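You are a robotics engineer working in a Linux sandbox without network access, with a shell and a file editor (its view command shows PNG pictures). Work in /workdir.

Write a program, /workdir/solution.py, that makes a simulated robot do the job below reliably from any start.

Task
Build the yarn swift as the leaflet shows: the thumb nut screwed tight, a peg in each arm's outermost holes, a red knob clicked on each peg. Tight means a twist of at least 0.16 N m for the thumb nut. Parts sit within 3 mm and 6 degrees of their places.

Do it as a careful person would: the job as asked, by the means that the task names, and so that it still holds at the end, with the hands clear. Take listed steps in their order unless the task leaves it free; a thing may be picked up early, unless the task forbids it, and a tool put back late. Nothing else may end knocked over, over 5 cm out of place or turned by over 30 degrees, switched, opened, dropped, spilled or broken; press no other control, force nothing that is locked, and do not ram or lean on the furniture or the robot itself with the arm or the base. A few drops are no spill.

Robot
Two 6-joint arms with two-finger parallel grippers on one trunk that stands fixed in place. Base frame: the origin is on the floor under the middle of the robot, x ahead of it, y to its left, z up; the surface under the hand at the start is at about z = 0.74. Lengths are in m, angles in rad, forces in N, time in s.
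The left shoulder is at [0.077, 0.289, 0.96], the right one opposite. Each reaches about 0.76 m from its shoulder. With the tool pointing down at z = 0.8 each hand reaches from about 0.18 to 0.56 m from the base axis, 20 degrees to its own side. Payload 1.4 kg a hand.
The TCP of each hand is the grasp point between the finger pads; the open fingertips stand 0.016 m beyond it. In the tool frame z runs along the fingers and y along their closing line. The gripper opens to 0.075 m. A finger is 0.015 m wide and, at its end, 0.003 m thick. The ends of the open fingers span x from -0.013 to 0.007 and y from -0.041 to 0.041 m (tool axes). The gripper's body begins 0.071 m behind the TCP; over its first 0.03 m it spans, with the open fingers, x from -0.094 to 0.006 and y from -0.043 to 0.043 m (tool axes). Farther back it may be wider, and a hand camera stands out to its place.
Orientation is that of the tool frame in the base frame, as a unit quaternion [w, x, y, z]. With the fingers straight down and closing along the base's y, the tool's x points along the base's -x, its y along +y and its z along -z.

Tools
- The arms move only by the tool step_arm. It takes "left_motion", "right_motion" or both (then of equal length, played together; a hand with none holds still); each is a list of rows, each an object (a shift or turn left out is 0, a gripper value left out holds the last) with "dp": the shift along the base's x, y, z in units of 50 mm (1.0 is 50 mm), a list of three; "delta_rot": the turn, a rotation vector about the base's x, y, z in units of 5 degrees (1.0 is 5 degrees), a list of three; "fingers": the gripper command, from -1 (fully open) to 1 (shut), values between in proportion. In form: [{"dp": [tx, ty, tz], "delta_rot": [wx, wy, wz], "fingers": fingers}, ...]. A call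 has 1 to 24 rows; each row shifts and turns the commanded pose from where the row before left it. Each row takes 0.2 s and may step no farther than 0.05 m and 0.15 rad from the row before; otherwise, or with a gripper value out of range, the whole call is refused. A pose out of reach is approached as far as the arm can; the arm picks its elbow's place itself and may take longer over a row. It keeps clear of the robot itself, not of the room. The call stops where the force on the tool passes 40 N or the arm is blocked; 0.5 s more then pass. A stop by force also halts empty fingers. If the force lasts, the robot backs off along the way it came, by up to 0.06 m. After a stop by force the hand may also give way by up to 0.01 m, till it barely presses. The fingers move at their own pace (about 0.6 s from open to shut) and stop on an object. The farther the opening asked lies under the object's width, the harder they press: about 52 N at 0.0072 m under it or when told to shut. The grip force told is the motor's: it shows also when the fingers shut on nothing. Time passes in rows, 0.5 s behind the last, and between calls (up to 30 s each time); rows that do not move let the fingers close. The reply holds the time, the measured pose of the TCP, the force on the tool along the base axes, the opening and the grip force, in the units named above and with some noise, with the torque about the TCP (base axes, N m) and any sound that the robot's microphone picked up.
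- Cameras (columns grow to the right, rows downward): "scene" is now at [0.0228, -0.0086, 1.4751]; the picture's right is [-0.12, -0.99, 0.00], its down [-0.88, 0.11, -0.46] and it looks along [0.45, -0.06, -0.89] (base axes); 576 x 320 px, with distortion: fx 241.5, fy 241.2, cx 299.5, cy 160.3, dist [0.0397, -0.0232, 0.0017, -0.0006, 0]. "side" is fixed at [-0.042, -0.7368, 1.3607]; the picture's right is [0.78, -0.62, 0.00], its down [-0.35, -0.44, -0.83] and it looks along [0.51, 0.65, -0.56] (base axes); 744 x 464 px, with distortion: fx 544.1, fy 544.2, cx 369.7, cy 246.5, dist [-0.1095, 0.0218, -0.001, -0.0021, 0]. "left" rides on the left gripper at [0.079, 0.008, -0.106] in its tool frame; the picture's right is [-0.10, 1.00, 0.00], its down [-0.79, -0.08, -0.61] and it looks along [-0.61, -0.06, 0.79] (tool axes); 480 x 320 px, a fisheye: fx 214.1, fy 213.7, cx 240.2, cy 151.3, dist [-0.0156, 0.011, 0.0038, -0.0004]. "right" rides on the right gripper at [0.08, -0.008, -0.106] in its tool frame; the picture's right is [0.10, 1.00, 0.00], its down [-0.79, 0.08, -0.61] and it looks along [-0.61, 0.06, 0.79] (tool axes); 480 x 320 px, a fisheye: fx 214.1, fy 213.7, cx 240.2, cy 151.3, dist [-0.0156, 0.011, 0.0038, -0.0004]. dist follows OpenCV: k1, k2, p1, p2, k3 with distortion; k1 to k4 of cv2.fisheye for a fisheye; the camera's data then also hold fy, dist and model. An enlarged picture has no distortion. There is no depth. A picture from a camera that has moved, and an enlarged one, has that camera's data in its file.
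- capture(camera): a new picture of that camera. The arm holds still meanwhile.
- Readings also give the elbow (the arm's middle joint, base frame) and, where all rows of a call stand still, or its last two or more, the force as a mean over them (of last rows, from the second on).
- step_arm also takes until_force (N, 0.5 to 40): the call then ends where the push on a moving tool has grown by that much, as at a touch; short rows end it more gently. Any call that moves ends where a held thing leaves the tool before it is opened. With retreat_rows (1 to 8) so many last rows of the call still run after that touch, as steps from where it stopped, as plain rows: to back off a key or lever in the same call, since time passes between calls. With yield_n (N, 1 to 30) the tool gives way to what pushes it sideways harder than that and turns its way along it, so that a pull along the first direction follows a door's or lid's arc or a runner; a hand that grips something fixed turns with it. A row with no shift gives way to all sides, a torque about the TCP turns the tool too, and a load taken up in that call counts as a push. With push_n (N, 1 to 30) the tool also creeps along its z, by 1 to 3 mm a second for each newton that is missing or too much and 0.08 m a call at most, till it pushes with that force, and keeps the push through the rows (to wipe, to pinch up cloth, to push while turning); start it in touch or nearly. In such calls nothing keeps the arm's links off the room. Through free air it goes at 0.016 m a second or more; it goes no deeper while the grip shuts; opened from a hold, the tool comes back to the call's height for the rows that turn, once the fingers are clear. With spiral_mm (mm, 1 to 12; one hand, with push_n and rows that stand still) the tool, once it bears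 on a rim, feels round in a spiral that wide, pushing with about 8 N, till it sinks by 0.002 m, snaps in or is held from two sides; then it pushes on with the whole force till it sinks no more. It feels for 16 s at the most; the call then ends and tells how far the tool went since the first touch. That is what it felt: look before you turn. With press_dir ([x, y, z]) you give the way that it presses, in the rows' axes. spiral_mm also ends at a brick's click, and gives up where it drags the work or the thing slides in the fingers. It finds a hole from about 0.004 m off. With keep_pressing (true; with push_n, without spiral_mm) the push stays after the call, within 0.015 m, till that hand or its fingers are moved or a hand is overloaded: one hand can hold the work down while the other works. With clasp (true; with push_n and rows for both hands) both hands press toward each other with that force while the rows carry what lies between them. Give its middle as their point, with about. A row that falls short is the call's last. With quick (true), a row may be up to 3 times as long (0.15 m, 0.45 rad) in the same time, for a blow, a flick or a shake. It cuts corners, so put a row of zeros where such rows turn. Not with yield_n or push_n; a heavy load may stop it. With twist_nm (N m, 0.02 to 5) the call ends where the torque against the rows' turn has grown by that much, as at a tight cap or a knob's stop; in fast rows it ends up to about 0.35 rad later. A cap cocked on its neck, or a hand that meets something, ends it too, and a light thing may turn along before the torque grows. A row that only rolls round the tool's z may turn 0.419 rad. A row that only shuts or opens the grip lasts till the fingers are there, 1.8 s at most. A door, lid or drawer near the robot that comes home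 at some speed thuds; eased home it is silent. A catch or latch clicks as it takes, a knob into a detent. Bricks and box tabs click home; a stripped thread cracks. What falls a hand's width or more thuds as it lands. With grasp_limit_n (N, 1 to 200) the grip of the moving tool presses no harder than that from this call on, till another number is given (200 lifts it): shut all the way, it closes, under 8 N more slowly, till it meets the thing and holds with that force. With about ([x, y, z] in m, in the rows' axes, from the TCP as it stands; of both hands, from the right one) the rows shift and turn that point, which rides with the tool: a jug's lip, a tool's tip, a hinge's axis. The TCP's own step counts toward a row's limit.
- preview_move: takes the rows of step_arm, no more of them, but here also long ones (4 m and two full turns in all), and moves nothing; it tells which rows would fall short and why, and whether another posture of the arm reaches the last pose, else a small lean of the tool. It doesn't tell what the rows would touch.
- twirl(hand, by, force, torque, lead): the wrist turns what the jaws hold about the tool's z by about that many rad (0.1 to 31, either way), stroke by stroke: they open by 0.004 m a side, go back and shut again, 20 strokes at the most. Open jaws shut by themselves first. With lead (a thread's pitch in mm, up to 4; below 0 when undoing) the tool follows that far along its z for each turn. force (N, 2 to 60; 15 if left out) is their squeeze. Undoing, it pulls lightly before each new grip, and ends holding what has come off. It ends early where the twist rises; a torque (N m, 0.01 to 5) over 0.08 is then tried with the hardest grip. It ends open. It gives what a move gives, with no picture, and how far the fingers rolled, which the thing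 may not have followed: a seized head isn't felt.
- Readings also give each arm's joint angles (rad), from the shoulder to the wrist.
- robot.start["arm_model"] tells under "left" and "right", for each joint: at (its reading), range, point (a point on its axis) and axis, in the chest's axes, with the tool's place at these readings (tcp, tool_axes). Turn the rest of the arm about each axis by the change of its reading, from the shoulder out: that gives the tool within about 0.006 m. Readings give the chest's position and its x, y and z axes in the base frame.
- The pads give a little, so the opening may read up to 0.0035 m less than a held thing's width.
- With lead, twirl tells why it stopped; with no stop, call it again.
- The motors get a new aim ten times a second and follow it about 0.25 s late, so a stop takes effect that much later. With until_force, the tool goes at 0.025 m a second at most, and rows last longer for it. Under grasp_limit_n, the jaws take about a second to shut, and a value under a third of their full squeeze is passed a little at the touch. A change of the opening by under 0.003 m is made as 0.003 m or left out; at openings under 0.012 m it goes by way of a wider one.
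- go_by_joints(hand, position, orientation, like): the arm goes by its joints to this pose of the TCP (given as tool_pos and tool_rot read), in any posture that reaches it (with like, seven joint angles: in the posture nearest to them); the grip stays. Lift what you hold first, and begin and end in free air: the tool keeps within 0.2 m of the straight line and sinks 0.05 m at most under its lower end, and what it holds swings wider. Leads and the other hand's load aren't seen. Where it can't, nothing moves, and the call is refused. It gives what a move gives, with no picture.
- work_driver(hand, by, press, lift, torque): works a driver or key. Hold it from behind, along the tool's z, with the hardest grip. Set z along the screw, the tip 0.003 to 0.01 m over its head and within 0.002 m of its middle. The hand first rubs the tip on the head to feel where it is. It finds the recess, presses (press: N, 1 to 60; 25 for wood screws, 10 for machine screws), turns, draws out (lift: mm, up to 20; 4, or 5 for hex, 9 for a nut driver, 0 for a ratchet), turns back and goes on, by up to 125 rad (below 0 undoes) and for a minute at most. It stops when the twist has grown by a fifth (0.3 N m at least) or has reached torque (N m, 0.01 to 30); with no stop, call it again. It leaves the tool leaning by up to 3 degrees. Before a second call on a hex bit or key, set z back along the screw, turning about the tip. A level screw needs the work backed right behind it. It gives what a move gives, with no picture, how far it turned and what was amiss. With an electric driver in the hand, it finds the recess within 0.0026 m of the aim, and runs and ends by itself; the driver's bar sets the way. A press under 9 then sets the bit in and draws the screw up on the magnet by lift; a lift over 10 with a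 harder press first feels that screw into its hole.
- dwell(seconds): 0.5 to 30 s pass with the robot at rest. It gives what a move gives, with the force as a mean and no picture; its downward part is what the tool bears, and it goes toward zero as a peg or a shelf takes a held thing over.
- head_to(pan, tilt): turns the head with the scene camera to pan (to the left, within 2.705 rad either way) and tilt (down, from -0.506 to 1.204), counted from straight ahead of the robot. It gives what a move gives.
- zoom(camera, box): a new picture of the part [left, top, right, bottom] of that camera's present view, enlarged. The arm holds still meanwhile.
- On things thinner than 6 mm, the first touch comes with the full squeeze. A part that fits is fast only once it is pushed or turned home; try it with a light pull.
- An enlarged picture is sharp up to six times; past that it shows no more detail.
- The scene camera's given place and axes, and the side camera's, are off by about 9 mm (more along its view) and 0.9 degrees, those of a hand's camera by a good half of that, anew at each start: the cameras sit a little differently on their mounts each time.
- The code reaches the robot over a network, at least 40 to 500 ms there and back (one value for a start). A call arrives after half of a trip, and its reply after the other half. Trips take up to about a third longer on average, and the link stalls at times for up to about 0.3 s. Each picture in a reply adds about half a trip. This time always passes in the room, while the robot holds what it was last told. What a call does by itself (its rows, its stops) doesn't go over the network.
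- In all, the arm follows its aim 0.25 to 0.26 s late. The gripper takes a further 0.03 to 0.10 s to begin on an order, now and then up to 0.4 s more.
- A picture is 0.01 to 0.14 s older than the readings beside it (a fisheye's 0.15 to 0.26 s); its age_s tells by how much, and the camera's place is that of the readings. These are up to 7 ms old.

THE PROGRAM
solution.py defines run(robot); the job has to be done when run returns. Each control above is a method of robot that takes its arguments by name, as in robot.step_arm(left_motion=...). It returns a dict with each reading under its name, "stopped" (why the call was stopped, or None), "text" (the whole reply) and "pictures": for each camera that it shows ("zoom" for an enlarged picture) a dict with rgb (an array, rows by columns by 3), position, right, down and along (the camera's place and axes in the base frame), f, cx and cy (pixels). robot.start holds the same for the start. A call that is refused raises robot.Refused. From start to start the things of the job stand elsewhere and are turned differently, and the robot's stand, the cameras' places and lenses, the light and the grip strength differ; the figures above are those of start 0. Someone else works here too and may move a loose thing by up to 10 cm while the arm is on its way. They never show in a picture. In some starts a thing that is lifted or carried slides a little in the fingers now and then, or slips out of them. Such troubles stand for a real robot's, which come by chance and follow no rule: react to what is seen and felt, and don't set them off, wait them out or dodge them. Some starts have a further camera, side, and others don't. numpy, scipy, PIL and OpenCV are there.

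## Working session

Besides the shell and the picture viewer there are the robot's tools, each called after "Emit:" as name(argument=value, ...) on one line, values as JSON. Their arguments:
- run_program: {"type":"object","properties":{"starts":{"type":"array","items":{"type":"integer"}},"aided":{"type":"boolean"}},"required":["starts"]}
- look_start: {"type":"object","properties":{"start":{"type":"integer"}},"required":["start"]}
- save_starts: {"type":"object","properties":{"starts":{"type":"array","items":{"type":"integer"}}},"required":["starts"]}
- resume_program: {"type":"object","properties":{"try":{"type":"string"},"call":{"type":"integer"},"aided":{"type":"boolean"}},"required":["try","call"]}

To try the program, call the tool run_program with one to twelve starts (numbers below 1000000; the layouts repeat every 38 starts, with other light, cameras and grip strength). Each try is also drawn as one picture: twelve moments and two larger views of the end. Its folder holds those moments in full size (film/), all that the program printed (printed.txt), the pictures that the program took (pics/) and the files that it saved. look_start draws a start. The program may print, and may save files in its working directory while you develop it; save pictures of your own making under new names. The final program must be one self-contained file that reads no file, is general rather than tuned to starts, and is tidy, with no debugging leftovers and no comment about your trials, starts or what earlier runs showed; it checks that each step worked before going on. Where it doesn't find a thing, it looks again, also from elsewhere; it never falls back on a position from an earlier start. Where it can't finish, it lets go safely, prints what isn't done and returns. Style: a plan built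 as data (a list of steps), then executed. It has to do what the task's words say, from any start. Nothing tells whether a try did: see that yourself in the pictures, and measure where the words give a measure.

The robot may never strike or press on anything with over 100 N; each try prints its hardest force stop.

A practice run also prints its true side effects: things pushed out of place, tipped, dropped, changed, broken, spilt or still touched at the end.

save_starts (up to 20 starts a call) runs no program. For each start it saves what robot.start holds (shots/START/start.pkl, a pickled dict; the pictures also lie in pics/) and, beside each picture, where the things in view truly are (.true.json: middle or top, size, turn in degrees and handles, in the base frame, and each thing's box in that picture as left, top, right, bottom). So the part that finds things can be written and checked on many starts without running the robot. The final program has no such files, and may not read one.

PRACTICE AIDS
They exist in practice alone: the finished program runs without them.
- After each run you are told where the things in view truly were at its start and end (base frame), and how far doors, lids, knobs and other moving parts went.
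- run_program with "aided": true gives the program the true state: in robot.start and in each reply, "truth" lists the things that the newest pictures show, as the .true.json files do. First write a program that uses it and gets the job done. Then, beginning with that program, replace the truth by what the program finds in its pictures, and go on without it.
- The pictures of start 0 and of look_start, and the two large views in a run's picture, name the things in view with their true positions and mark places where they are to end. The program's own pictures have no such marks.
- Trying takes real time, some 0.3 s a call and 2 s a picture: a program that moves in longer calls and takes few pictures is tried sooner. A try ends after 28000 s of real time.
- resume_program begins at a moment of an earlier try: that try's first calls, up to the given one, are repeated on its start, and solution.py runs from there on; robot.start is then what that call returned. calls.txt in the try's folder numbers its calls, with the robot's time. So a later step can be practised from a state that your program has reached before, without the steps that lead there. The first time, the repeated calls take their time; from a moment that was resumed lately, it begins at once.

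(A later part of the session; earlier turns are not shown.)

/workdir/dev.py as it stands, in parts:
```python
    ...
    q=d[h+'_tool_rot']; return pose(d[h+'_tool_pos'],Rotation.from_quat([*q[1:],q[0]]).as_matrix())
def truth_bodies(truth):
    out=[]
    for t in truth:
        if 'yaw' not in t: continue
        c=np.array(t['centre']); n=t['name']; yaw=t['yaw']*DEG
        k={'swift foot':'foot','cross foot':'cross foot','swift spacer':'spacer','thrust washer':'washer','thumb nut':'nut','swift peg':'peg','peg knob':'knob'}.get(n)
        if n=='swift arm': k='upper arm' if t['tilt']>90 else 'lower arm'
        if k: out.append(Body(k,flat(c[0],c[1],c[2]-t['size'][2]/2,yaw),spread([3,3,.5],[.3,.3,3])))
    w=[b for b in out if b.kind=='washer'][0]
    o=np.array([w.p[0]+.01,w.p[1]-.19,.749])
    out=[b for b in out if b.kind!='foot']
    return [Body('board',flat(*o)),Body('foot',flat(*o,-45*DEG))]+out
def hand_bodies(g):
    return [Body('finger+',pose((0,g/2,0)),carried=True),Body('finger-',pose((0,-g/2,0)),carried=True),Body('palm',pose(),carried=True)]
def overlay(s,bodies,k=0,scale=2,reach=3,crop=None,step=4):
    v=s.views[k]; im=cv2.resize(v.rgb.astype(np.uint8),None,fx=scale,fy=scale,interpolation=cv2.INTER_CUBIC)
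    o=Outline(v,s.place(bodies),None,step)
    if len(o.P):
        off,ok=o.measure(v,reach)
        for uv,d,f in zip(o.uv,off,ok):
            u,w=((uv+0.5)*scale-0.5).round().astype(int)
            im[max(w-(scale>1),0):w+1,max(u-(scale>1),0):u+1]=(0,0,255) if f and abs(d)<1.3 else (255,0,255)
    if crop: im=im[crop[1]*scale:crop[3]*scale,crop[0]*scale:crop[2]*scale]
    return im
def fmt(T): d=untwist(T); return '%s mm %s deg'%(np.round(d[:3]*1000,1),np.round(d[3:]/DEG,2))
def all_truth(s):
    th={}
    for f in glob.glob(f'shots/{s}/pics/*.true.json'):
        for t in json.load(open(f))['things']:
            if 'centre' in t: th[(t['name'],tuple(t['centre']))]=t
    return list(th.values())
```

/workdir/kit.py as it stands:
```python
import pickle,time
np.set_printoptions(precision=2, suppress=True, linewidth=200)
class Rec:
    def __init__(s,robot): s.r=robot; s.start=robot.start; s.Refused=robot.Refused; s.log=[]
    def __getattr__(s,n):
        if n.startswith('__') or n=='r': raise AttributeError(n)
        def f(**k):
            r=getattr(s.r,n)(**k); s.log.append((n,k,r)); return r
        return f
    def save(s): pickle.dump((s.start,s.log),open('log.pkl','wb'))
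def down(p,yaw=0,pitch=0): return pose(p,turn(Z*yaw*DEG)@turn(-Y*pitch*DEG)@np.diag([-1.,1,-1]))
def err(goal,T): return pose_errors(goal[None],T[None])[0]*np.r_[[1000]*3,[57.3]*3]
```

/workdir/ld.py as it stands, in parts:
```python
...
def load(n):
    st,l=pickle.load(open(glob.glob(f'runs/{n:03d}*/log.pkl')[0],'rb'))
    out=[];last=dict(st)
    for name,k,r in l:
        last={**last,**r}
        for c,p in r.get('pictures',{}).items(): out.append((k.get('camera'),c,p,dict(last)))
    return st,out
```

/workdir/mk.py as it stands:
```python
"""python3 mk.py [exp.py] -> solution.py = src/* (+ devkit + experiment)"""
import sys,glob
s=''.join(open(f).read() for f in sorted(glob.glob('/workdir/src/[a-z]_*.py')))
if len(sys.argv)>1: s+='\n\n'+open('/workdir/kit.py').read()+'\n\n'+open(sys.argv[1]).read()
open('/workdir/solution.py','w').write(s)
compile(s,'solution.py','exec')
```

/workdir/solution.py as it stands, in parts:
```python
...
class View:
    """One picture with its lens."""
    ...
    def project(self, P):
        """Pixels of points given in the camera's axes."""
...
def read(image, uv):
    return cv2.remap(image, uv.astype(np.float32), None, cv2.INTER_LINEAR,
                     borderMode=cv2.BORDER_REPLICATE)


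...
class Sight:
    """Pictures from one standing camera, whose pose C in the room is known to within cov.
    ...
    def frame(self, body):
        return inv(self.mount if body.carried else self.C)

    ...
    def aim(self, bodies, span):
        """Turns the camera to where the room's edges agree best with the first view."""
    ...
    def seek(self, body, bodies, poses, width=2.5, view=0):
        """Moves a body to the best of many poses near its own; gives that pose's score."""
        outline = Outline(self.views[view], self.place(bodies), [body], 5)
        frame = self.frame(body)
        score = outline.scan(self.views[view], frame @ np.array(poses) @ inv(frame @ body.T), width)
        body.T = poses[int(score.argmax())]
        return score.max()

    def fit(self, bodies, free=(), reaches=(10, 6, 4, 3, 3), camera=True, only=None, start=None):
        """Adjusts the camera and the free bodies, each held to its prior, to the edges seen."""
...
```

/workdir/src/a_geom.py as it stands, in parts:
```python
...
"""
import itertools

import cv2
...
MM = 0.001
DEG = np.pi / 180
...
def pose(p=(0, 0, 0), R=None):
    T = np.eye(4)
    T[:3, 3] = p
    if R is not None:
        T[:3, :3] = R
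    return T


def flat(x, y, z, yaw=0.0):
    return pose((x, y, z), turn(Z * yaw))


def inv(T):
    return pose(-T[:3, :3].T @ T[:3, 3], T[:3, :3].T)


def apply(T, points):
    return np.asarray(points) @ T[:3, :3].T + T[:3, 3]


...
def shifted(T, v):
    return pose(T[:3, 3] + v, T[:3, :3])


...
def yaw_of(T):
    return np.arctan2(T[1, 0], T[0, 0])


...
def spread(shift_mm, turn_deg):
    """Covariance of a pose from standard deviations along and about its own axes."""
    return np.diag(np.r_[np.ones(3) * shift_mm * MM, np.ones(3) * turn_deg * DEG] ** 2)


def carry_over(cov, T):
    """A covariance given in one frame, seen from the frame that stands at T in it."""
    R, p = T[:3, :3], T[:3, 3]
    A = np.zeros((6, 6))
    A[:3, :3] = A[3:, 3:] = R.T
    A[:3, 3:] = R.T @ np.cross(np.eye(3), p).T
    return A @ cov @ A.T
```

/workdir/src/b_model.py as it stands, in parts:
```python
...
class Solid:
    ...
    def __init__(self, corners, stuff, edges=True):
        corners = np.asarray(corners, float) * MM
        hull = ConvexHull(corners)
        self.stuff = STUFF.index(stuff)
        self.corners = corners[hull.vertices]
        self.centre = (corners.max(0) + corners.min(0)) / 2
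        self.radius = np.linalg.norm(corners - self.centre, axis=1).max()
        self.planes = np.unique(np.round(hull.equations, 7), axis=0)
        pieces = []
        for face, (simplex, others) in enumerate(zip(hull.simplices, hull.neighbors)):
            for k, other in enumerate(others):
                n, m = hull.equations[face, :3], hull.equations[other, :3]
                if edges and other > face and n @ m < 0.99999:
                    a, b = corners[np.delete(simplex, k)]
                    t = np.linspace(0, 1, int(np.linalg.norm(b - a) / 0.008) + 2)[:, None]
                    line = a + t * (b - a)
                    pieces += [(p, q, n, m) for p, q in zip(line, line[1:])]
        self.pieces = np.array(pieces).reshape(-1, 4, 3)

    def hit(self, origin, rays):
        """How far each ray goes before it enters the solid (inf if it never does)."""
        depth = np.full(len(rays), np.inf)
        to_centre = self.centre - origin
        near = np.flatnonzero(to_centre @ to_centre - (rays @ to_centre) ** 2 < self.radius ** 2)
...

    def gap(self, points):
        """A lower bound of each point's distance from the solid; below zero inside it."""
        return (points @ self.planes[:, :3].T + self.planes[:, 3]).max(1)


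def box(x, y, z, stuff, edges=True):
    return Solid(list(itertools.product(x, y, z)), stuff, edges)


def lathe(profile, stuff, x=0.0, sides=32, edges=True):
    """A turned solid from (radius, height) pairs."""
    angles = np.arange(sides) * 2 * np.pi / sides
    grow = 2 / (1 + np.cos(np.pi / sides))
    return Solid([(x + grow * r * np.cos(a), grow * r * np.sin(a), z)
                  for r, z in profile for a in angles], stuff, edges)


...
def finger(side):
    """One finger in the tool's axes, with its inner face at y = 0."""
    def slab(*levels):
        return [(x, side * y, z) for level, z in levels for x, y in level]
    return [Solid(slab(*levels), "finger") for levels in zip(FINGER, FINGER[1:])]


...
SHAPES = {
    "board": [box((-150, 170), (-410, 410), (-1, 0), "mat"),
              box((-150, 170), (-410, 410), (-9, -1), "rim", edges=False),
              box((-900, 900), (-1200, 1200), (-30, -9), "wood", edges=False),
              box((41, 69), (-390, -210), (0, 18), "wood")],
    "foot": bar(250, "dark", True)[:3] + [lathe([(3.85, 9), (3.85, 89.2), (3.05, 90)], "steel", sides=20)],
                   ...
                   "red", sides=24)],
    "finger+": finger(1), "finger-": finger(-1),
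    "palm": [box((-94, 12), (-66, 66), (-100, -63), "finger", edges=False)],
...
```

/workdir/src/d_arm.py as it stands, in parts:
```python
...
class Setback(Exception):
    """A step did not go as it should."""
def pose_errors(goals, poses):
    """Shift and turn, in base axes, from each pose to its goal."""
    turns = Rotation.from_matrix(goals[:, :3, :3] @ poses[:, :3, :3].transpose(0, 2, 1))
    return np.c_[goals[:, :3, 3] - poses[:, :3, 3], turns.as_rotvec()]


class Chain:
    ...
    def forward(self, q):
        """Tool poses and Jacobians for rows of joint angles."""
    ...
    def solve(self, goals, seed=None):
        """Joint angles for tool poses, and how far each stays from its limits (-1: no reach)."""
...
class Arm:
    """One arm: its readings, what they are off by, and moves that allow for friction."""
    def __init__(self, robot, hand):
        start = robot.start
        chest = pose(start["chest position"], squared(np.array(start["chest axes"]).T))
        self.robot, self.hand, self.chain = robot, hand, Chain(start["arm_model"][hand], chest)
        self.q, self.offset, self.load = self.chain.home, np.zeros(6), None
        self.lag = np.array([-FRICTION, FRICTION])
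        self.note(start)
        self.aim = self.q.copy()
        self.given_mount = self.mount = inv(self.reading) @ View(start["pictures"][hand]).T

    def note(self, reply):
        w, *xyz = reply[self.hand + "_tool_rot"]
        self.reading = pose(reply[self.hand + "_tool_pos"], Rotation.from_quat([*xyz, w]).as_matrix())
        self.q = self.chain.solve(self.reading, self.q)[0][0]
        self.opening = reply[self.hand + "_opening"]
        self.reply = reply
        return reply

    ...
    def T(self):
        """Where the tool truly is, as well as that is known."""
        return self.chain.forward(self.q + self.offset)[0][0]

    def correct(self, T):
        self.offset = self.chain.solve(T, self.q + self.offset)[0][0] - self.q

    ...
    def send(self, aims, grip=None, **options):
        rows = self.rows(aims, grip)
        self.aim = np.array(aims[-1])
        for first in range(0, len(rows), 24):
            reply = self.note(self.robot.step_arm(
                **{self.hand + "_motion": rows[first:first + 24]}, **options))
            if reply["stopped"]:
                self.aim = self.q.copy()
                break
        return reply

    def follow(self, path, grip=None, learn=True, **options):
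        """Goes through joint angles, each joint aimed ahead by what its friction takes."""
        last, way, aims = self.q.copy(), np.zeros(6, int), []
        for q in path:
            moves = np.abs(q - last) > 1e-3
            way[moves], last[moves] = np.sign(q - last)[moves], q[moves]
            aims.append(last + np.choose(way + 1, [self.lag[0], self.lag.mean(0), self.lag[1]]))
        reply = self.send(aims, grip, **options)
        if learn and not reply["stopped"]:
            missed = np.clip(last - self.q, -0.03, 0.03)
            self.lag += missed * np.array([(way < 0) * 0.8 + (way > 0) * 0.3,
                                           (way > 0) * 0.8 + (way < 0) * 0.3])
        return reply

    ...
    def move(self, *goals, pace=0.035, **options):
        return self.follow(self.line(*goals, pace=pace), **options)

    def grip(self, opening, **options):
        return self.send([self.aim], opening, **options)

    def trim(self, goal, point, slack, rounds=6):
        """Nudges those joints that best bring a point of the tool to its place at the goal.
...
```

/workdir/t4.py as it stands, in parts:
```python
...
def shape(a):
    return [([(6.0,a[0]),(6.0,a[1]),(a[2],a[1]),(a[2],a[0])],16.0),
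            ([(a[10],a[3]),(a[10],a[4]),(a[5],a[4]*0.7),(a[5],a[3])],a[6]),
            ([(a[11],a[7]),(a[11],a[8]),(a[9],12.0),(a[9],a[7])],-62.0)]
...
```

```bash
cd /workdir; head -62 runs/012_start7/printed.txt | cut -c1-150; python3 - <<'EOF'
import pickle
st,l=pickle.load(open('/workdir/runs/012_start7/log.pkl','rb'))
for n,k,r in l[-24:]:
    print(n,len(k.get('left_motion',[])),r['time_s'],r['left_tool_pos'],r['left_force'],r['stopped'],[x for x in r['text'].split('\n') if 'reach' in x], [q for q in r if 'reach' in q or 'short' in q])
print(list(r))
EOF
```

```text
(0.4, 0.2, 0.9) 0 0
   want [ -42  262  -93 -167   -2  -32] miss [ -4  -4  -6 -11   1   2] err [ 4.8  0.3  2.  -0.2 -1.1  0.3] 
   want [ -4  -8   0 -17   0   0] miss [-1 -1 -2 17  1  0] err [-3.   1.1  1.8  0.3  0.9  0.1] 
   want [ 0  0  0 13  0  0] miss [-2  5  1 -3 -1  0] err [ 0.4  0.8 -0.6  0.1  0.3  0.2] 
   want [-2  0  0  0  0  0] miss [ 0  0  0 -4  1  1] err [ 1.1 -0.2 -0.9  0.1  0.1  0.1] 
   want [ 0  0  0 -4  0  0] miss [0 0 0 1 1 0] err [ 0.1  0.3 -0.5  0.2  0.3  0.1] 
  -> 0.42899312751460655 [[-11, -28, -20, -17, -16, -16], [6, 23, 13, 22, 19, 19]]
(0.42, 0.0, 0.9) -45 15
   want [ 440  229 -379 -104  -21 -340] miss [-5 22  2 -6  8  7] err [  1.8   2.7 -10.1   0.9   0.6   0.8] 
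   want [-7 20  0  0  0  0] miss [  5 -10 -10   8  -4  -2] err [-0.3 -3.5  5.6 -0.4 -0.7 -0.1] 
   want [  6 -12   0  -5   0   0] miss [  1 -11  -1   5  -2   0] err [-0.6 -0.2  5.1 -0.1 -0.1  0.2] 
   want [  0 -11   0   4   0   8] miss [ 3 -9 -2 -2  1 -3] err [ 0.5 -1.9  4.6 -0.1 -0.5 -0.5] 
   want [  0 -10   0  -4  -8  -7] miss [ 1 -1  2  6 -5 -2] err [-2.1  0.2  0.2  0.7  0.3 -0.2] 
   want [ 0  0  0  7 -6  0] miss [ 1 -1  0 -4  0  0] err [ 0.4 -1.4  1.   0.4 -0.5 -0.2] 
   want [ 0  0  0 -5 -4  0] miss [ 1  2 -4  0 -1 -1] err [ 0.2 -1.1  1.   0.7 -0.5 -0.3] 
   want [ 7  0  0 -3 16  0] miss [ 2 -2  3  4  2  1] err [-1.6  0.5  0.8  0.4  0.4 -0.1] 
   want [ 0  0  0  6 -4  0] miss [ 1  1 -2 -1 -3 -2] err [ 0.  -1.2  0.9  0.2 -0.  -0.3] 
  -> 1.7129445282052753 [[-7, -30, -19, -13, -17, -13], [5, 15, 15, 18, 20, 18]]
(0.4, 0.05, 0.88) 45 0
   want [-159  -64  197  129   25 1403] miss [  3  11  -8 -23   0   2] err [ 5.4 -4.6 -2.8 -0.6 -1.  -0. ] 
   want [  0   7   0 -31  -7   0] miss [-1  2  2 10  2 -4] err [-2.4  2.2 -1.2  1.   0.7 -0.2] 
   want [ 0  0  0 13  4  0] miss [ 0  2 -1  2 -1  2] err [-0.2 -0.1 -1.5  0.4  0.3 -0. ] 
  -> 0.5000023930402664 [[-5, -26, -22, -22, -16, -12], [6, 26, 8, 16, 19, 20]]
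(0.48, -0.05, 0.9) -45 30
   want [  155   162  -311  -365   -46 -1403] miss [ -1   8  16 -26   2  -3] err [ 1.7 -0.5 -7.5  0.1 -0.2 -0.1] 
   want [  0  15   0 -11   0 -10] miss [ 1  1 -3 23 -2  1] err [-4.   2.3 -1.6  0.4  0.8  0.3] 
   want [ 0  0  0 19  0 12] miss [ 1 -2 -2 13  0  1] err [-2.4  1.1  0.5  0.2  0.1 -0.3] 
   want [ 0  0  0 11 -4  0] miss [ 0 -2  3 -9 -2 -7] err [ 1.1 -0.7  2.  -0.2 -0.9 -0.5] 
   want [ 0  0  0 -6  0 -7] miss [-1  0  0 -7 -1  0] err [ 1.5 -0.5  2.2 -0.4 -0.8 -0.1] 
   want [ 0  0  0 -7  0 -9] miss [ 1  1 -1  9 -1 -3] err [-1.6  0.9  1.1 -0.   0.   0.1] 
   want [0 0 0 7 0 4] miss [ 0  2 -3  7  0 -3] err [-0.7  0.8  1.1  0.1 -0.2 -0.3] 
   want [ 0  0  0  4  0 -5] miss [ 1 -3  6 -7  1  2] err [-0.1 -0.8  1.9 -0.4 -0.5 -0. ] 
   want [ 0 -5  0  0  0  8] miss [ 0  0 -7  3  0 -1] err [ 0.7 -1.   1.3 -0.2 -0.6 -0.4] 
  -> 1.4284880391460055 [[-5, -20, -17, -21, -17, -16], [6, 29, 21, 19, 19, 16]]
(0.3, 0.3, 0.86) -80 0
   want [ -512  -782  1256    38    51 -1145] miss [  2 -15  -2 -34  -4  -1] err [10.2 -2.8  2.6 -0.7 -2.8 -0.1] 
   want [  4 -17   0 -36   0   0] miss [ 0 12 -1 16  1  7] err [-5.1  1.  -2.5  0.1  1.7  0.5] 
   want [ 0 12  0 15  0  7] miss [ 0  2 -1 -8  0  1] err [ 2.1  0.  -0.2 -0.2 -0.3  0.2] 
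   want [-2  0  0 -9  0  0] miss [ 3 -1  0 11 -1 -1] err [-2.5 -0.3  0.2 -0.1  0.8 -0.1] 
   want [ 3  0  0 11  0  0] miss [-1  0  0 -2  2  2] err [ 0.4  0.4  0.1 -0.1  0.1  0.2] 
  -> 0.5727529482169036 [[-2, -14, -17, -27, -18, -17], [6, 23, 20, 10, 16, 17]]
(0.55, 0.2, 0.86) 80 0
   want [  -63  1007 -1552   546    -2  2733] miss [  0 -18 -16 -14   7  -5] err [ 8.8 -0.  12.   0.1 -2.8 -0.3] 
   want [  0 -27   0 -24   6   0] miss [ 0 -1 -4 31 -2  0] err [-6.2  0.2  1.5  0.1  1.6 -0.3] 
   want [ 0  0  0 26  0  0] miss [ 1 -2  4  3  3  1] err [-1.7 -0.3  1.1  0.2  0.5 -0.3] 
   want [0 0 0 7 0 0] miss [ 1 -1  2 -2  0  1] err [ 0.1 -0.8  1.3  0.2 -0.  -0.3] 
   want [ 0  0  0  0 -4  0] miss [ 0  2 -3  1 -4  0] err [ 0.3 -0.8  1.2  0.2 -0.  -0.3] 
   want [ 0  0  0  0 -4  0] miss [-2 -3  6 -6 -4 -2] err [ 0.7 -0.   1.   0.1 -0.2 -0.3] 
   want [0 0 0 0 0 6] miss [-1  3 -6  6  0  1] err [ 0.3  0.4  1.   0.2 -0.  -0.6] 
  -> 0.5937838962820461 [[-2, -29, -22, -14, -19, -18], [6, 17, 7, 16, 14, 13]]
5 [250.  198.5 769. ] [0.4, -0.3, 1.8] [-0.05, 0.06, 0.07] [ -2.  16.   4.  -4.  11. -15.] [-0.   -0.2  -0.11  0.04 -0.02 -0.  ]
5 [249.9 198.5 764.5] [0.2, 0.2, 6.2] [0.0, 0.07, 0.04] [ -4.  16.   6.  -9.  10. -14.] [-0.   -0.2  -0.11  0.04 -0.02 -0.  ]
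5 [249.9 198.5 764.3] [0.8, -0.3, 11.4] [0.0, 0.06, 0.05] [ -4.  35.   9. -31.  10. -14.] [-0.   -0.2  -0.11  0.04 -0.02 -0.  ]
5 [249.9 198.5 764.2] [0.0, 0.6, 13.2] [0.0, 0.04, 0.11] [ -4.  54.  12. -53.  10. -14.] [-0.   -0.2  -0.11  0.04 -0.02 -0.  ]
5 [249.9 198.5 764.2] [-0.5, 0.4, 13.6] [-0.03, 0.01, 0.07] [ -4.  74.  15. -76.  10. -14.] [-0.   -0.2  -0.11  0.04 -0.02 -0.  ]
10 [249.9 198.5 764.2] [-1.0, 0.4, 13.8] [-0.04, 0.02, 0.03] [  -4.  115.   19. -120.   10.  -13.] [-0.   -0.2  -0.11  0.04 -0.02 -0.  ]
10 [249.9 198.5 764.2] [-1.2, 0.4, 13.5] [0.0, 0.04, 0.05] [  -4.  156.   21. -164.   10.  -13.] [-0.   -0.2  -0.11  0.04 -0.02 -0.  ]
10 [249.9 198.5 764.2] [-0.8, 1.6, 13.5] [-0.02, 0.01, 0.09] [  -4.  199.   21. -207.   10.  -13.] [-0.   -0.2  -0.11  0.04 -0.02 -0.  ]
[[ -7.49  -6.46   0.6  -46.53 -17.79 -19.44]
 [ -2.71  22.6   12.6  -16.65  12.17  10.37]] [-11.8    6.4  -40.7    1.61   3.33  -0.  ]
time_s: 87.4
left_tool_pos: [0.2519, 0.2003, 0.7707]
step_arm 1 57.8 [0.5497, 0.1996, 0.859] [-1.4, 0.4, -1.3] None [] []
step_arm 16 61.9 [0.2402, 0.2024, 0.7751] [0.7, 0.2, 1.5] None [] []
step_arm 1 62.8 [0.2497, 0.1985, 0.7694] [0.6, 1.1, 1.7] None [] []
dwell 0 64.2 [0.25, 0.1985, 0.769] [0.4, -0.3, 1.8] None [] []
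step_arm 1 65.2 [0.2499, 0.1985, 0.7646] [0.9, 0.9, 3.7] None [] []
dwell 0 66.7 [0.2499, 0.1985, 0.7645] [0.2, 0.2, 6.2] None [] []
step_arm 1 67.7 [0.2499, 0.1985, 0.7643] [-0.6, 0.0, 10.1] None [] []
dwell 0 69.1 [0.2499, 0.1985, 0.7643] [0.8, -0.3, 11.4] None [] []
step_arm 1 70.0 [0.2499, 0.1985, 0.7642] [-0.4, 1.5, 12.2] None ["left hand out of reach, approached as far as the arm can: row 1 (row 1: the arm would meet the robot's body; short by 0.004 m and 0.0 rad)"] ['left hand out of reach, approached as far as the arm can']
dwell 0 71.5 [0.2499, 0.1985, 0.7642] [0.0, 0.6, 13.2] None [] []
step_arm 1 72.5 [0.2499, 0.1985, 0.7642] [-0.1, 0.7, 13.8] None ["left hand out of reach, approached as far as the arm can: row 1 (row 1: the arm would meet the robot's body; short by 0.005 m and 0.0 rad)"] ['left hand out of reach, approached as far as the arm can']
dwell 0 74.0 [0.2499, 0.1985, 0.7642] [-0.5, 0.4, 13.6] None [] []
step_arm 1 75.0 [0.2499, 0.1985, 0.7642] [-0.4, -0.1, 13.2] None ["left hand out of reach, approached as far as the arm can: row 1 (row 1: the arm would meet the robot's body; short by 0.009 m and 0.0 rad)"] ['left hand out of reach, approached as far as the arm can']
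dwell 0 76.4 [0.2499, 0.1985, 0.7642] [-1.0, 0.4, 13.8] None [] []
step_arm 1 77.4 [0.2499, 0.1985, 0.7642] [-0.5, 0.4, 13.7] None ["left hand out of reach, approached as far as the arm can: row 1 (row 1: the arm would meet the robot's body; short by 0.01 m and 0.0 rad)"] ['left hand out of reach, approached as far as the arm can']
dwell 0 78.8 [0.2499, 0.1985, 0.7642] [-1.2, 0.4, 13.5] None [] []
step_arm 1 79.8 [0.2499, 0.1985, 0.7642] [0.5, 1.0, 14.2] None ["left hand out of reach, approached as far as the arm can: row 1 (row 1: the arm would meet the robot's body; short by 0.01 m and 0.0 rad)"] ['left hand out of reach, approached as far as the arm can']
dwell 0 81.2 [0.2499, 0.1985, 0.7642] [-0.8, 1.6, 13.5] None [] []
step_arm 3 82.7 [0.2618, 0.1936, 0.8557] [0.2, 0.6, -2.3] None [] []
step_arm 4 87.4 [0.2519, 0.2003, 0.7707] [-0.2, 0.0, 2.6] None [] []
step_arm 3 89.0 [0.2513, 0.1997, 0.8449] [-0.5, 0.0, -1.3] None [] []
step_arm 2 90.3 [0.2451, 0.2019, 0.8036] [-0.5, 0.4, 0.5] None [] []
step_arm 10 92.7 [0.2504, 0.1997, 0.7643] [-0.3, 0.9, 12.0] None ["left hand out of reach, approached as far as the arm can: row 8 (row 8: the arm would meet the robot's body; short by 0.0 m and 0.0 rad)"] ['left hand out of reach, approached as far as the arm can']
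step_arm 2 93.8 [0.2516, 0.2015, 0.7942] [-0.7, 0.7, -1.8] None [] []
['stopped', 'text', 'time_s', 'left_tool_pos', 'left_tool_rot', 'left_force', 'left_torque', 'left_opening', 'left_gripper_force', 'left_joint angles', 'left_elbow', 'right_tool_pos', 'right_tool_rot', 'right_force', 'right_torque', 'right_opening', 'right_gripper_force', 'right_joint angles', 'right_elbow', "left joints allow a turn about the tool's z of", 'chest position', 'chest axes', 'head pan, tilt', 'truth', 'pictures']
```

```bash
cd /workdir
python3 - <<'EOF'
s=open('/workdir/src/b_model.py').read()
s=s.replace('''    def gap(self, points):
        """A lower bound''','''    def moved(self, T):
        other = copy.copy(self)
        other.corners, other.centre = apply(T, self.corners), apply(T, self.centre)
        other.samples = apply(T, self.samples)
        normals = self.planes[:, :3] @ T[:3, :3].T
        other.planes = np.c_[normals, self.planes[:, 3] - normals @ T[:3, 3]]
        other.pieces = self.pieces @ T[:3, :3].T + np.outer([1, 1, 0, 0], T[:3, 3])
        return other

    def gap(self, points):
        """A lower bound''')
s=s.replace('''                if edges and other > face and n @ m < 0.99999:''','''                if other > face and n @ m < 0.99999:''')
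s=s.replace('''        self.pieces = np.array(pieces).reshape(-1, 4, 3)
''','''        self.pieces = np.array(pieces).reshape(-1, 4, 3)
        ends = self.pieces[:, :2].reshape(-1, 3)
        self.samples = ends[np.unique(np.round(ends / 0.004), axis=0, return_index=True)[1]]
        if not edges:
            self.pieces = self.pieces[:0]
''')
a=s.index('    "finger+": finger(1)')
s=s[:a]+'''    "gripper": [box((-94, 10), (-50, 50), (-100, -63), "finger", edges=False),
                lathe([(36, -210), (36, -100)], "finger", x=-44, sides=12, edges=False)],
    "camera": [box((60, 100), (-26, 26), (-135, -90), "finger", edges=False)],
    "platform": [box((-300, 150), (-450, 450), (840, 905), "finger", edges=False)],
}
FINGERS = {side: finger(side) for side in (1, -1)}


class Body:
    """A thing with its pose T, in the room or, when carried, in the tool's frame."""

    def __init__(self, kind, T, cov=None, carried=False):
        self.kind, self.T, self.cov, self.carried = kind, T, cov, carried
        self.solids = list(SHAPES[kind])
        self.support, self.seen = 0.0, 0

    @property
    def p(self):
        return self.T[:3, 3]

    def join(self, other, T):
        """Takes another body in as a fixed part of this one, at T in this one's frame."""
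        self.solids += [solid.moved(T) for solid in other.solids]


def gripper(opening):
    hand = Body("gripper", pose(), spread(5, 0.5), carried=True)
    for side, solids in FINGERS.items():
        hand.solids += [solid.moved(pose(Y * side * opening / 2)) for solid in solids]
    return hand


def clearance(solids, T, bodies, enough=0.03):
    """The smallest gap, up to enough, between solids that stand at T and other bodies."""
    least = enough
    for body in bodies:
        M = inv(body.T) @ T
        back = inv(M)
        for mine in solids:
            centre = apply(M, mine.centre)
            for theirs in body.solids:
                if (np.linalg.norm(centre - theirs.centre) < mine.radius + theirs.radius + least
                        and theirs.gap(centre[None])[0] < mine.radius + least):
                    least = min(least, theirs.gap(apply(M, mine.samples)).min(),
                                mine.gap(apply(back, theirs.samples)).min())
    return least
'''
open('/workdir/src/b_model.py','w').write(s)
s=open('/workdir/src/a_geom.py').read()
s=s.replace("import itertools\n","import copy\nimport itertools\n")
open('/workdir/src/a_geom.py','w').write(s)
s=open('/workdir/src/d_arm.py').read()
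s=s.replace('''            if reply["stopped"]:
                self.aim = self.q.copy()
                break
        return reply''','''            if reply["stopped"] or any(key.startswith(self.hand + " hand out") for key in reply):
                self.aim, self.adrift = self.q.copy(), True
                break
        return reply''')
s=s.replace('''        reply = self.send(aims, grip, **options)
        if learn and not reply["stopped"]:
            missed''','''        adrift, self.adrift = self.adrift, False
        reply = self.send(aims, grip, **options)
        if learn and not self.adrift and adrift:
            self.aim += self.q - last
        elif learn and not self.adrift:
            missed''')
s=s.replace('''        self.aim = self.q.copy()
        self.given_mount = self.mount = inv(self.reading) @ View(start["pictures"][hand]).T
''','''        self.aim, self.adrift, self.looked = self.q.copy(), False, None
        self.lens = View(start["pictures"][hand])
        self.mount = inv(self.reading) @ self.lens.T
''')
s=s.replace('''    def grip(self, opening''','''    def sweep(self, q):
        """Joint angles, as they are read, straight from the present ones to the true angles q."""
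        step = q - self.offset - self.q
        poses = self.chain.forward(self.q + np.linspace(0, 1, 9)[:, None] * step)[0]
        errors = pose_errors(poses[1:], poses[:-1])
        count = int(8 * max(np.linalg.norm(errors[:, :3], axis=1).max() / 0.04,
                            np.linalg.norm(errors[:, 3:], axis=1).max() / 0.14)) + 1
        return self.q + np.arange(1, count + 1)[:, None] / count * step

    def grip(self, opening''')
open('/workdir/src/d_arm.py','w').write(s)
EOF
cat > src/e_bench.py <<'EOF'


# --------------------------------------------------------------------------- looking

ON_TOP = spread([4, 4, 0.2], [0.1, 0.1, 3])              # how a thing on a level top may differ


def zoom_box(lens, P, magnify):
    """The part of a camera's view around a point given in its axes."""
    half = np.full(2, lens.size[1] / 2) if lens.fisheye else lens.size / 2
    half = half / magnify
    middle = np.clip(lens.project(P), half, lens.size - half)
    return [int(round(v)) for v in (*(middle - half), *(middle + half))]


class Bench:
    """What is known of the things on the table, and the ways to look at them."""

    def __init__(self, robot):
        self.robot = robot
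        self.arms = {hand: Arm(robot, hand) for hand in ("left", "right")}
        self.bodies = []

    def all(self, kind):
        return [body for body in self.bodies if body.kind == kind]

    def one(self, kind):
        return self.all(kind)[0]

    def shoot(self, arm, close=None, magnify=2.0, wide=True):
        """Takes the hand camera's whole view and one enlarged around a point in the room."""
        views = []
        if wide:
            views.append(View(arm.note(self.robot.capture(camera=arm.hand))["pictures"][arm.hand]))
        if close is not None:
            part = zoom_box(arm.lens, apply(inv(arm.T @ arm.mount), close), magnify)
            views.append(View(arm.note(self.robot.zoom(camera=arm.hand, box=part))["pictures"]["zoom"]))
        moved = 4 if arm.looked is None else min(1.0, np.abs(arm.q - arm.looked).max())
        cov = spread(1 + 4 * moved, 0.3 + 1.5 * moved)
        return Sight(views, arm.T @ arm.mount, cov, arm.mount)

    def around(self, arm):
        return self.bodies + [gripper(arm.opening)] + ([arm.load] if arm.load else [])

    def orient(self, arm, sight):
        """Finds where the camera stands from the room's edges in its whole view."""
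        bodies, guess = self.around(arm), sight.C
        sight.aim(bodies, max(2 * np.sqrt(sight.cov[3, 3]), 2 * DEG) if arm.looked is not None else 10 * DEG)
        return Sight.fit(sight, bodies, reaches=(9, 6, 4), only=self.bodies, start=guess)

    def believe(self, arm, sight):
        arm.correct(sight.C @ inv(arm.mount))
        arm.looked = arm.q.copy()

    def calibrate(self, arm):
        """Finds how the camera sits on its hand, from the fingers in its view."""
        sight = self.shoot(arm, apply(arm.T, [0, 0, -0.005]), 1.6)
        self.orient(arm, sight)
        hand = gripper(arm.opening)
        shifts = np.arange(-16, 17, 2) * MM
        sight.seek(hand, self.bodies + [hand], [pose((x, y, 0)) for x in shifts for y in shifts])
        sight.fit(self.bodies + [hand], [hand], (8, 6, 4, 3, 2), camera=False, only=[hand])
        if hand.support < 0.5:
            raise Setback(f"the {arm.hand} camera does not show its fingers")
        arm.mount = inv(hand.T) @ arm.mount
        self.believe(arm, sight)
        return sight, hand
EOF
python3 - <<'EOF'
s=open('/workdir/dev.py').read()
a=s.index("def truth_bodies"); b=s.index("def hand_bodies"); c=s.index("def overlay"); d=s.index("def all_truth")
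k=open('/workdir/kit.py').read()
k+=s[a:b]+s[c:d]
open('/workdir/kit.py','w').write(k)
s=s[:a]+"exec(open('/workdir/kit.py').read())\n"+s[d:]
open('/workdir/dev.py','w').write(s)
EOF
cat >> kit.py <<'EOF'
from PIL import Image
NPIC=[0]
def show(sight,bodies,tag=''):
    ims=[overlay(sight,bodies,k,1,step=4) for k in range(len(sight.views))]
    H=max(i.shape[0] for i in ims); im=np.hstack([np.pad(i,((0,H-i.shape[0]),(0,0),(0,0))) for i in ims])
    NPIC[0]+=1; Image.fromarray(im).save('o%02d_%s.png'%(NPIC[0],tag))
def tr(r,name): return [(np.round(np.array(t['centre'])*1000),t['yaw'],t['tilt']) for t in r.get('truth',[]) if t['name']==name]
def scene_truth(b):
    r=b.robot; L,R=b.arms['left'],b.arms['right']
    for a,p,y in((L,(.25,.42,1.0),20),(R,(.25,-.45,1.0),-20)): a.follow(a.sweep(a.chain.solve(down(p,y))[0][0]))
    r.head_to(pan=-0.05,tilt=1.0); x=r.capture(camera='scene'); b.bodies=truth_bodies(x['truth']); b.one('foot').cov=ON_TOP
    print([k.kind for k in b.bodies])
EOF
cat > e2.py <<'EOF'
def look(b,arm,close,free,tag,wide=True,mag=2.0):
    s=b.shoot(arm,close,mag,wide); t=time.time()
    if wide and np.abs(arm.q-arm.looked).max()>0.15: b.orient(arm,s)
    B=b.around(arm); old=[k.T.copy() for k in free]; T0=arm.T
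    s.fit(B,free,(7,5,4,3,3),only=[k for k in B if k.kind!='gripper']); b.believe(arm,s)
    print(tag,'hand',err(arm.T,T0),'off',np.round(arm.offset*1000),'%.1fs'%(time.time()-t))
    for k,o in zip(free,old): print('    ',k.kind,fmt(inv(o)@k.T),'%.2f/%d'%(k.support,k.seen),'sd',np.sqrt(np.diag(k.doubt))*np.r_[[1000]*3,[57]*3])
    show(s,B,tag); return s
def goto(arm,T): arm.follow(arm.sweep(arm.chain.solve(T)[0][0]))
def pick(b,arm,part,G,width):
    goto(arm,shifted(part.T@G,Z*.11)); arm.move(shifted(part.T@G,Z*.05),grip=width+.02)
    part.cov=ON_TOP; look(b,arm,part.p+Z*.01,[part],'hover')
    arm.move(shifted(part.T@G,Z*.004),pace=.015); print('trim',arm.trim(part.T@G,np.zeros(3),np.diag([2*MM]*2+[1.5*MM]+[1.5*DEG]*3),4),err(part.T@G,arm.T))
    x=arm.grip(0); print('grip',arm.opening,x[arm.hand+'_gripper_force'],x[arm.hand+'_force'])
    b.bodies.remove(part); part.T=inv(arm.T)@part.T; part.carried=True; arm.load=part
    arm.move(shifted(arm.T,Z*.105)); print('lifted',arm.opening)
def held_cov(part): return carry_over(spread([2,.5,2],[.7,3,.7]),part.T)
def mate(b,arm,base,seat,entry,zpt=0.0):
    part=arm.load; P=lambda h: shifted(base.T@seat,Z*h)@inv(part.T)
    goto(arm,P(entry+.02)); 
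    for k in range(3):
        part.cov=held_cov(part); base.cov=ON_TOP
        look(b,arm,apply(arm.T@part.T,[0,0,0]),[part,base],'aim',wide=True)
        q=arm.chain.solve(P(entry),arm.q)[0][0]; J=arm.chain.forward(q)[1][0][:,1]; per=-1/J[2]
        goal=arm.chain.forward(q-np.eye(6)[1]*per*.005)[0][0]
        slack=np.diag([.6*MM,.6*MM,0,DEG,DEG,DEG]); slack[2]=J*per*.0025
        pt=apply(part.T,[0,0,zpt]); e0=err(goal@pose(pt),arm.T@pose(pt)); n0=len(b.robot.log)
        w=arm.trim(goal,pt,slack); print('  err',e0,'->',err(goal@pose(pt),arm.T@pose(pt)),'%.1f'%w,len(b.robot.log)-n0)
        if k and len(b.robot.log)==n0: break
    def st(tag): print(tag,'part rel seat',fmt(inv(base.T@seat)@arm.T@part.T),arm.reply[arm.hand+'_force'],arm.reply['stopped'],[l for l in arm.reply['text'].split('\n') if 'sound' in l or 'hear' in l])
    h=(inv(base.T@seat)@arm.T@part.T)[2,3]-entry
    arm.follow([arm.q+np.eye(6)[1]*per*(h+.006)*t for t in (.33,.66,1)],learn=False); st('entered?')
    part.cov=held_cov(part); base.cov=spread([2,2,.5],[2,2,2]); look(b,arm,apply(arm.T@part.T,[0,0,0]),[part,base],'in'); st('seen')
    return st,P
def run(robot):
    r=Rec(robot); b=Bench(r); L,R=b.arms['left'],b.arms['right']
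    try:
        scene_truth(b); foot=b.one('foot')
        for a,dy in((R,-.2),(L,.13)):
            goto(a,down(foot.p+[0.0,dy,.17],0)); s,h=b.calibrate(a); print(a.hand,fmt(h.T),h.support,np.round(a.offset*1000)); show(s,b.bodies+[h],'cal')
            if a is R:
                for yaw,x in((0,.26),(0,.24),(90,.22),(90,.20),(90,.18),(110,.18)):
                    rows=[{'dp':(e[:3]/.05).tolist(),'delta_rot':(e[3:]/5/DEG).tolist()} for e in pose_errors(np.array([down((.3,-.2,.9),yaw),down((x,-.2,.76),yaw)]),np.array([a.chain.forward(a.aim)[0][0],down((.3,-.2,.9),yaw)]))]
                    x_=r.preview_move(right_motion=rows); print(yaw,x,{k:v for k,v in x_.items() if k not in('truth',)})
                goto(a,down((.25,-.45,1.0),-20))
        cf=b.one('cross foot')
        # tool -x along the bar; hole on the camera side
        G=flat(.035,0,.019)@down((0,0,0))
        if np.sin(yaw_of(cf.T))<0: cf.T=cf.T@flat(0,0,0,np.pi)
        pick(b,L,cf,G,.03)
        st,P=mate(b,L,foot,flat(0,0,0,90*DEG),.081,.009)
        L.move(P(.03),pace=.012,learn=False); st('30')
        cf.cov=held_cov(cf); foot.cov=spread([2,2,.5],[2,2,2]); look(b,L,foot.p,[cf,foot],'low'); st('seen')
        L.move(P(.012),pace=.012,learn=False); st('12')
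        L.move(P(-.004),pace=.006,learn=False); st('-4')
        cf.cov=held_cov(cf); look(b,L,foot.p,[cf,foot],'seated'); st('seen')
        L.grip(.045); L.move(shifted(L.T,Z*.1)); x=r.capture(camera='left'); print(tr(x,'cross foot'),tr(x,'swift foot'))
    finally: r.save()
EOF
python3 mk.py e2.py
```

```text
(no output)
```

Emit:
run_program(starts=[15], aided=true)

```text
start 15: the program crashed; ended at 7 s after 6 calls; force stops 0; side effects: none; picture: runs/013_start15/film.png
truly, at the start (base frame, m): cross foot middle [0.455, 0.295, 0.758], turned -88.0 degrees; swift spacer middle [0.236, 0.201, 0.766], turned 20.0 degrees; thrust washer middle [0.375, 0.21, 0.76], turned -90.0 degrees; swift arm middle [0.525, 0.235, 0.758], turned -90.0 degrees; swift arm middle [0.525, -0.195, 0.758], turned -90.0 degrees; swift peg middle [0.44, -0.212, 0.796], turned -90.0 degrees; swift peg middle [0.44, -0.257, 0.796], turned -90.0 degrees; swift peg middle [0.44, -0.302, 0.796], turned -90.0 degrees; swift peg middle [0.44, -0.347, 0.796], turned -90.0 degrees; thumb nut middle [0.254, 0.266, 0.758], turned 10.0 degrees; peg knob middle [0.479, -0.308, 0.759], turned -159.0 degrees; peg knob middle [0.442, -0.151, 0.759], turned 90.0 degrees; peg knob middle [0.243, 0.061, 0.759], turned 115.0 degrees; peg knob middle [0.327, -0.133, 0.759], turned -34.0 degrees; swift foot middle [0.385, 0.02, 0.794], turned -45.0 degrees; swift project board middle [0.395, 0.02, 0.753], turned -90.0 degrees
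truly, at the end (base frame, m): cross foot middle [0.455, 0.295, 0.758], turned -88.0 degrees; swift spacer middle [0.236, 0.201, 0.766], turned 20.0 degrees; thrust washer middle [0.375, 0.21, 0.76], turned -90.0 degrees; swift arm middle [0.525, 0.235, 0.758], turned -90.0 degrees; swift arm middle [0.525, -0.195, 0.758], turned -90.0 degrees; swift peg middle [0.44, -0.212, 0.796], turned -90.0 degrees; swift peg middle [0.44, -0.257, 0.796], turned -90.0 degrees; swift peg middle [0.44, -0.302, 0.796], turned -90.0 degrees; swift peg middle [0.44, -0.347, 0.796], turned -90.0 degrees; thumb nut middle [0.254, 0.266, 0.758], turned 10.0 degrees; peg knob middle [0.479, -0.308, 0.759], turned -159.0 degrees; peg knob middle [0.442, -0.151, 0.759], turned 90.0 degrees; peg knob middle [0.243, 0.061, 0.759], turned 115.0 degrees; peg knob middle [0.327, -0.133, 0.759], turned -34.0 degrees; swift foot middle [0.385, 0.02, 0.794], turned -45.0 degrees; swift project board middle [0.395, 0.02, 0.753], turned -90.0 degrees
['board', 'foot', 'cross foot', 'spacer', 'washer', 'lower arm', 'upper arm', 'peg', 'peg', 'peg', 'peg', 'nut', 'knob', 'knob', 'knob', 'knob']
Traceback (most recent call last):
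  File "solution.py", line 891, in run
    goto(a,down(foot.p+[0.0,dy,.17],0)); s,h=b.calibrate(a); print(a.hand,fmt(h.T),h.support,np.round(a.offset*1000)); show(s,b.bodies+[h],'cal')
                                             ~~~~~~~~~~~^^^
  File "solution.py", line 790, in calibrate
    sight = self.shoot(arm, apply(arm.T, [0, 0, -0.005]), 1.6)
  File "solution.py", line 767, in shoot
    views.append(View(arm.note(self.robot.capture(camera=arm.hand))["pictures"][arm.hand]))
                      ~~~~~~~~^^^^^^^^^^^^^^^^^^^^^^^^^^^^^^^^^^^^^
  File "solution.py", line 630, in note
    w, *xyz = reply[self.hand + "_tool_rot"]
              ~~~~~^^^^^^^^^^^^^^^^^^^^^^^^^
KeyError: 'right_tool_rot'
```

```bash
cd /workdir; d=$(ls -d runs/*|tail -1); cut -c1-330 $d/printed.txt; ls $d
```

```text
['board', 'foot', 'cross foot', 'spacer', 'washer', 'lower arm', 'upper arm', 'peg', 'peg', 'peg', 'peg', 'nut', 'knob', 'knob', 'knob', 'knob']
Traceback (most recent call last):
  File "solution.py", line 891, in run
    goto(a,down(foot.p+[0.0,dy,.17],0)); s,h=b.calibrate(a); print(a.hand,fmt(h.T),h.support,np.round(a.offset*1000)); show(s,b.bodies+[h],'cal')
                                             ~~~~~~~~~~~^^^
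  File "solution.py", line 790, in calibrate
    sight = self.shoot(arm, apply(arm.T, [0, 0, -0.005]), 1.6)
  File "solution.py", line 767, in shoot
    views.append(View(arm.note(self.robot.capture(camera=arm.hand))["pictures"][arm.hand]))
                      ~~~~~~~~^^^^^^^^^^^^^^^^^^^^^^^^^^^^^^^^^^^^^
  File "solution.py", line 630, in note
    w, *xyz = reply[self.hand + "_tool_rot"]
              ~~~~~^^^^^^^^^^^^^^^^^^^^^^^^^
KeyError: 'right_tool_rot'
calls.txt
film
film.png
log.pkl
pics
printed.txt
solution.py
```

```bash
cd /workdir && sed -i 's/arm.note(self.robot.capture(camera=arm.hand))/self.robot.capture(camera=arm.hand)/; s/arm.note(self.robot.zoom(camera=arm.hand, box=part))/self.robot.zoom(camera=arm.hand, box=part)/' src/e_bench.py && python3 mk.py e2.py; cat > last.sh <<'EOF'
#!/bin/bash
cd /workdir; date; d=$(ls -d runs/*|tail -1); cut -c1-${1:-250} $d/printed.txt | tail -n ${2:-200}
EOF
chmod +x last.sh
```

```text
(no output)
```

Emit:
run_program(starts=[15], aided=true)

```text
start 15: the program ran to its end; ended at 48 s after 52 calls; force stops 0; side effects: none; picture: runs/014_start15/film.png
truly, at the start (base frame, m): cross foot middle [0.455, 0.295, 0.758], turned -88.0 degrees; swift spacer middle [0.236, 0.201, 0.766], turned 20.0 degrees; thrust washer middle [0.375, 0.21, 0.76], turned -90.0 degrees; swift arm middle [0.525, 0.235, 0.758], turned -90.0 degrees; swift arm middle [0.525, -0.195, 0.758], turned -90.0 degrees; swift peg middle [0.44, -0.212, 0.796], turned -90.0 degrees; swift peg middle [0.44, -0.257, 0.796], turned -90.0 degrees; swift peg middle [0.44, -0.302, 0.796], turned -90.0 degrees; swift peg middle [0.44, -0.347, 0.796], turned -90.0 degrees; thumb nut middle [0.254, 0.266, 0.758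], turned 10.0 degrees; peg knob middle [0.479, -0.308, 0.759], turned -159.0 degrees; peg knob middle [0.442, -0.151, 0.759], turned 90.0 degrees; peg knob middle [0.243, 0.061, 0.759], turned 115.0 degrees; peg knob middle [0.327, -0.133, 0.759], turned -34.0 degrees; swift foot middle [0.385, 0.02, 0.794], turned -45.0 degrees; swift project board middle [0.395, 0.02, 0.753], turned -90.0 degrees
truly, at the end (base frame, m): cross foot middle [0.383, 0.022, 0.758], turned -135.0 degrees; swift spacer middle [0.236, 0.201, 0.766], turned 20.0 degrees; thrust washer middle [0.375, 0.21, 0.76], turned -90.0 degrees; swift arm middle [0.525, 0.235, 0.758], turned -90.0 degrees; swift arm middle [0.525, -0.195, 0.758], turned -90.0 degrees; swift peg middle [0.44, -0.212, 0.796], turned -90.0 degrees; swift peg middle [0.44, -0.257, 0.796], turned -90.0 degrees; swift peg middle [0.44, -0.302, 0.796], turned -90.0 degrees; swift peg middle [0.44, -0.347, 0.796], turned -90.0 degrees; thumb nut middle [0.254, 0.266, 0.758], turned 10.0 degrees; peg knob middle [0.479, -0.308, 0.759], turned -159.0 degrees; peg knob middle [0.442, -0.151, 0.759], turned 90.0 degrees; peg knob middle [0.243, 0.061, 0.759], turned 115.0 degrees; peg knob middle [0.327, -0.133, 0.759], turned -34.0 degrees; swift foot middle [0.383, 0.022, 0.794], turned -45.0 degrees; swift project board middle [0.395, 0.02, 0.753], turned -90.0 degrees
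 [ 0.4  0.3 -0.1] mm [ 0.04 -0.01  0.1 ] deg 0.92/212 sd [0.56 0.3  0.19 0.1  0.1  0.09]
  err [-1.11 -9.35 -7.67 -4.19  0.12  0.01] -> [-0.13  0.26  0.51 -0.91 -0.14  0.01] 0.9 2
aim hand [-0.92  1.2  -0.83  0.17  0.08 -0.21] off [ 14.  48. -79.  68.  40. -92.] 0.2s
     cross foot [-0.1  0.  -0. ] mm [ 0.01  0.38 -0.03] deg 0.82/305 sd [0.15 0.2  0.22 0.69 0.38 0.06]
     foot [ 0.   0.5 -0.1] mm [ 0.04 -0.01 -0.22] deg 0.92/227 sd [0.58 0.26 0.19 0.1  0.1  0.09]
  err [ 1.27 -0.73  1.3  -0.8  -0.53  0.03] -> [ 0.9  -0.51  1.41 -0.8  -0.53 -0.38] 0.9 1
aim hand [-0.26  0.13  0.15 -0.04 -0.08  0.01] off [ 14.  45. -75.  65.  40. -92.] 0.1s
     cross foot [0.1 0.  0.1] mm [ 0.02 -0.34  0.03] deg 0.83/314 sd [0.14 0.2  0.19 0.68 0.2  0.06]
     foot [-0.2 -0.1 -0.1] mm [ 0.03 -0.02 -0.19] deg 0.91/219 sd [0.65 0.25 0.19 0.1  0.1  0.09]
  err [ 0.96 -0.55  1.07 -1.01 -0.27 -0.61] -> [ 0.47 -0.53  0.58 -1.01 -0.27 -0.87] 1.0 3
entered? part rel seat [-0.2  2.  76.4] mm [ 1.34 -0.4   0.9 ] deg [-3.6, 1.8, 0.7] None []
in hand [-0.03 -0.67  0.66  0.01 -0.2  -0.02] off [ 16.  42. -73.  63.  42. -90.] 0.2s
     cross foot [-0.1 -0.  -0.1] mm [ 0.02  0.4  -0.03] deg 0.84/305 sd [0.15 0.2  0.22 0.69 0.37 0.06]
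     foot [-1.5 -0.3 -0.1] mm [ 1.4  -0.71  0.14] deg 0.89/216 sd [0.84 0.27 0.46 0.54 0.49 0.1 ]
seen part rel seat [ 1.5 -0.9 77. ] mm [1.94 1.24 0.7 ] deg [-3.6, 1.8, 0.7] None []
30 part rel seat [ 0.9  0.3 28.9] mm [0.5  0.05 0.12] deg [-0.9, -0.6, 1.2] None []
low hand [-0.76  1.27  1.1   0.04 -0.06  0.46] off [ 15.  34. -62.  60.  43. -83.] 0.3s
     cross foot [ 0.2 -0.  -0.2] mm [ 0.01 -0.64  0.06] deg 0.78/260 sd [0.82 0.2  0.21 0.69 0.29 0.06]
     foot [-1.6 -0.3  0. ] mm [-1.29  0.88  0.31] deg 0.75/419 sd [0.59 0.34 0.37 0.25 0.21 0.13]
seen part rel seat [ 1.1  0.2 29.8] mm [-0.38 -1.95  0.34] deg [-0.9, -0.6, 1.2] None []
12 part rel seat [ 1.6 -0.5 11.4] mm [0.05 0.14 0.21] deg [-6.3, 1.9, -0.2] None []
-4 part rel seat [-0.2  0.4 -0.8] mm [ 0.14  0.1  -0.16] deg [0.5, 0.7, 3.3] None []
seated hand [ 0.54  0.29  0.51 -0.01 -0.24  0.01] off [ 14.  30. -59.  56.  45. -84.] 0.2s
     cross foot [-1.2  0.  -0.2] mm [ 0.   -0.11  0.02] deg 0.77/211 sd [0.31 0.2  0.29 0.69 0.49 0.08]
     foot [-0.1  0.1 -0.2] mm [ 0.89 -0.19  0.06] deg 0.66/516 sd [0.6  0.48 0.36 0.23 0.18 0.17]
seen part rel seat [-0.9  0.1 -0.4] mm [ 0.15  0.72 -0.19] deg [0.5, 0.7, 3.3] None []
[(array([383.,  22., 758.]), -135.0, 180)] [(array([383.,  22., 794.]), -45.0, 0)]
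```

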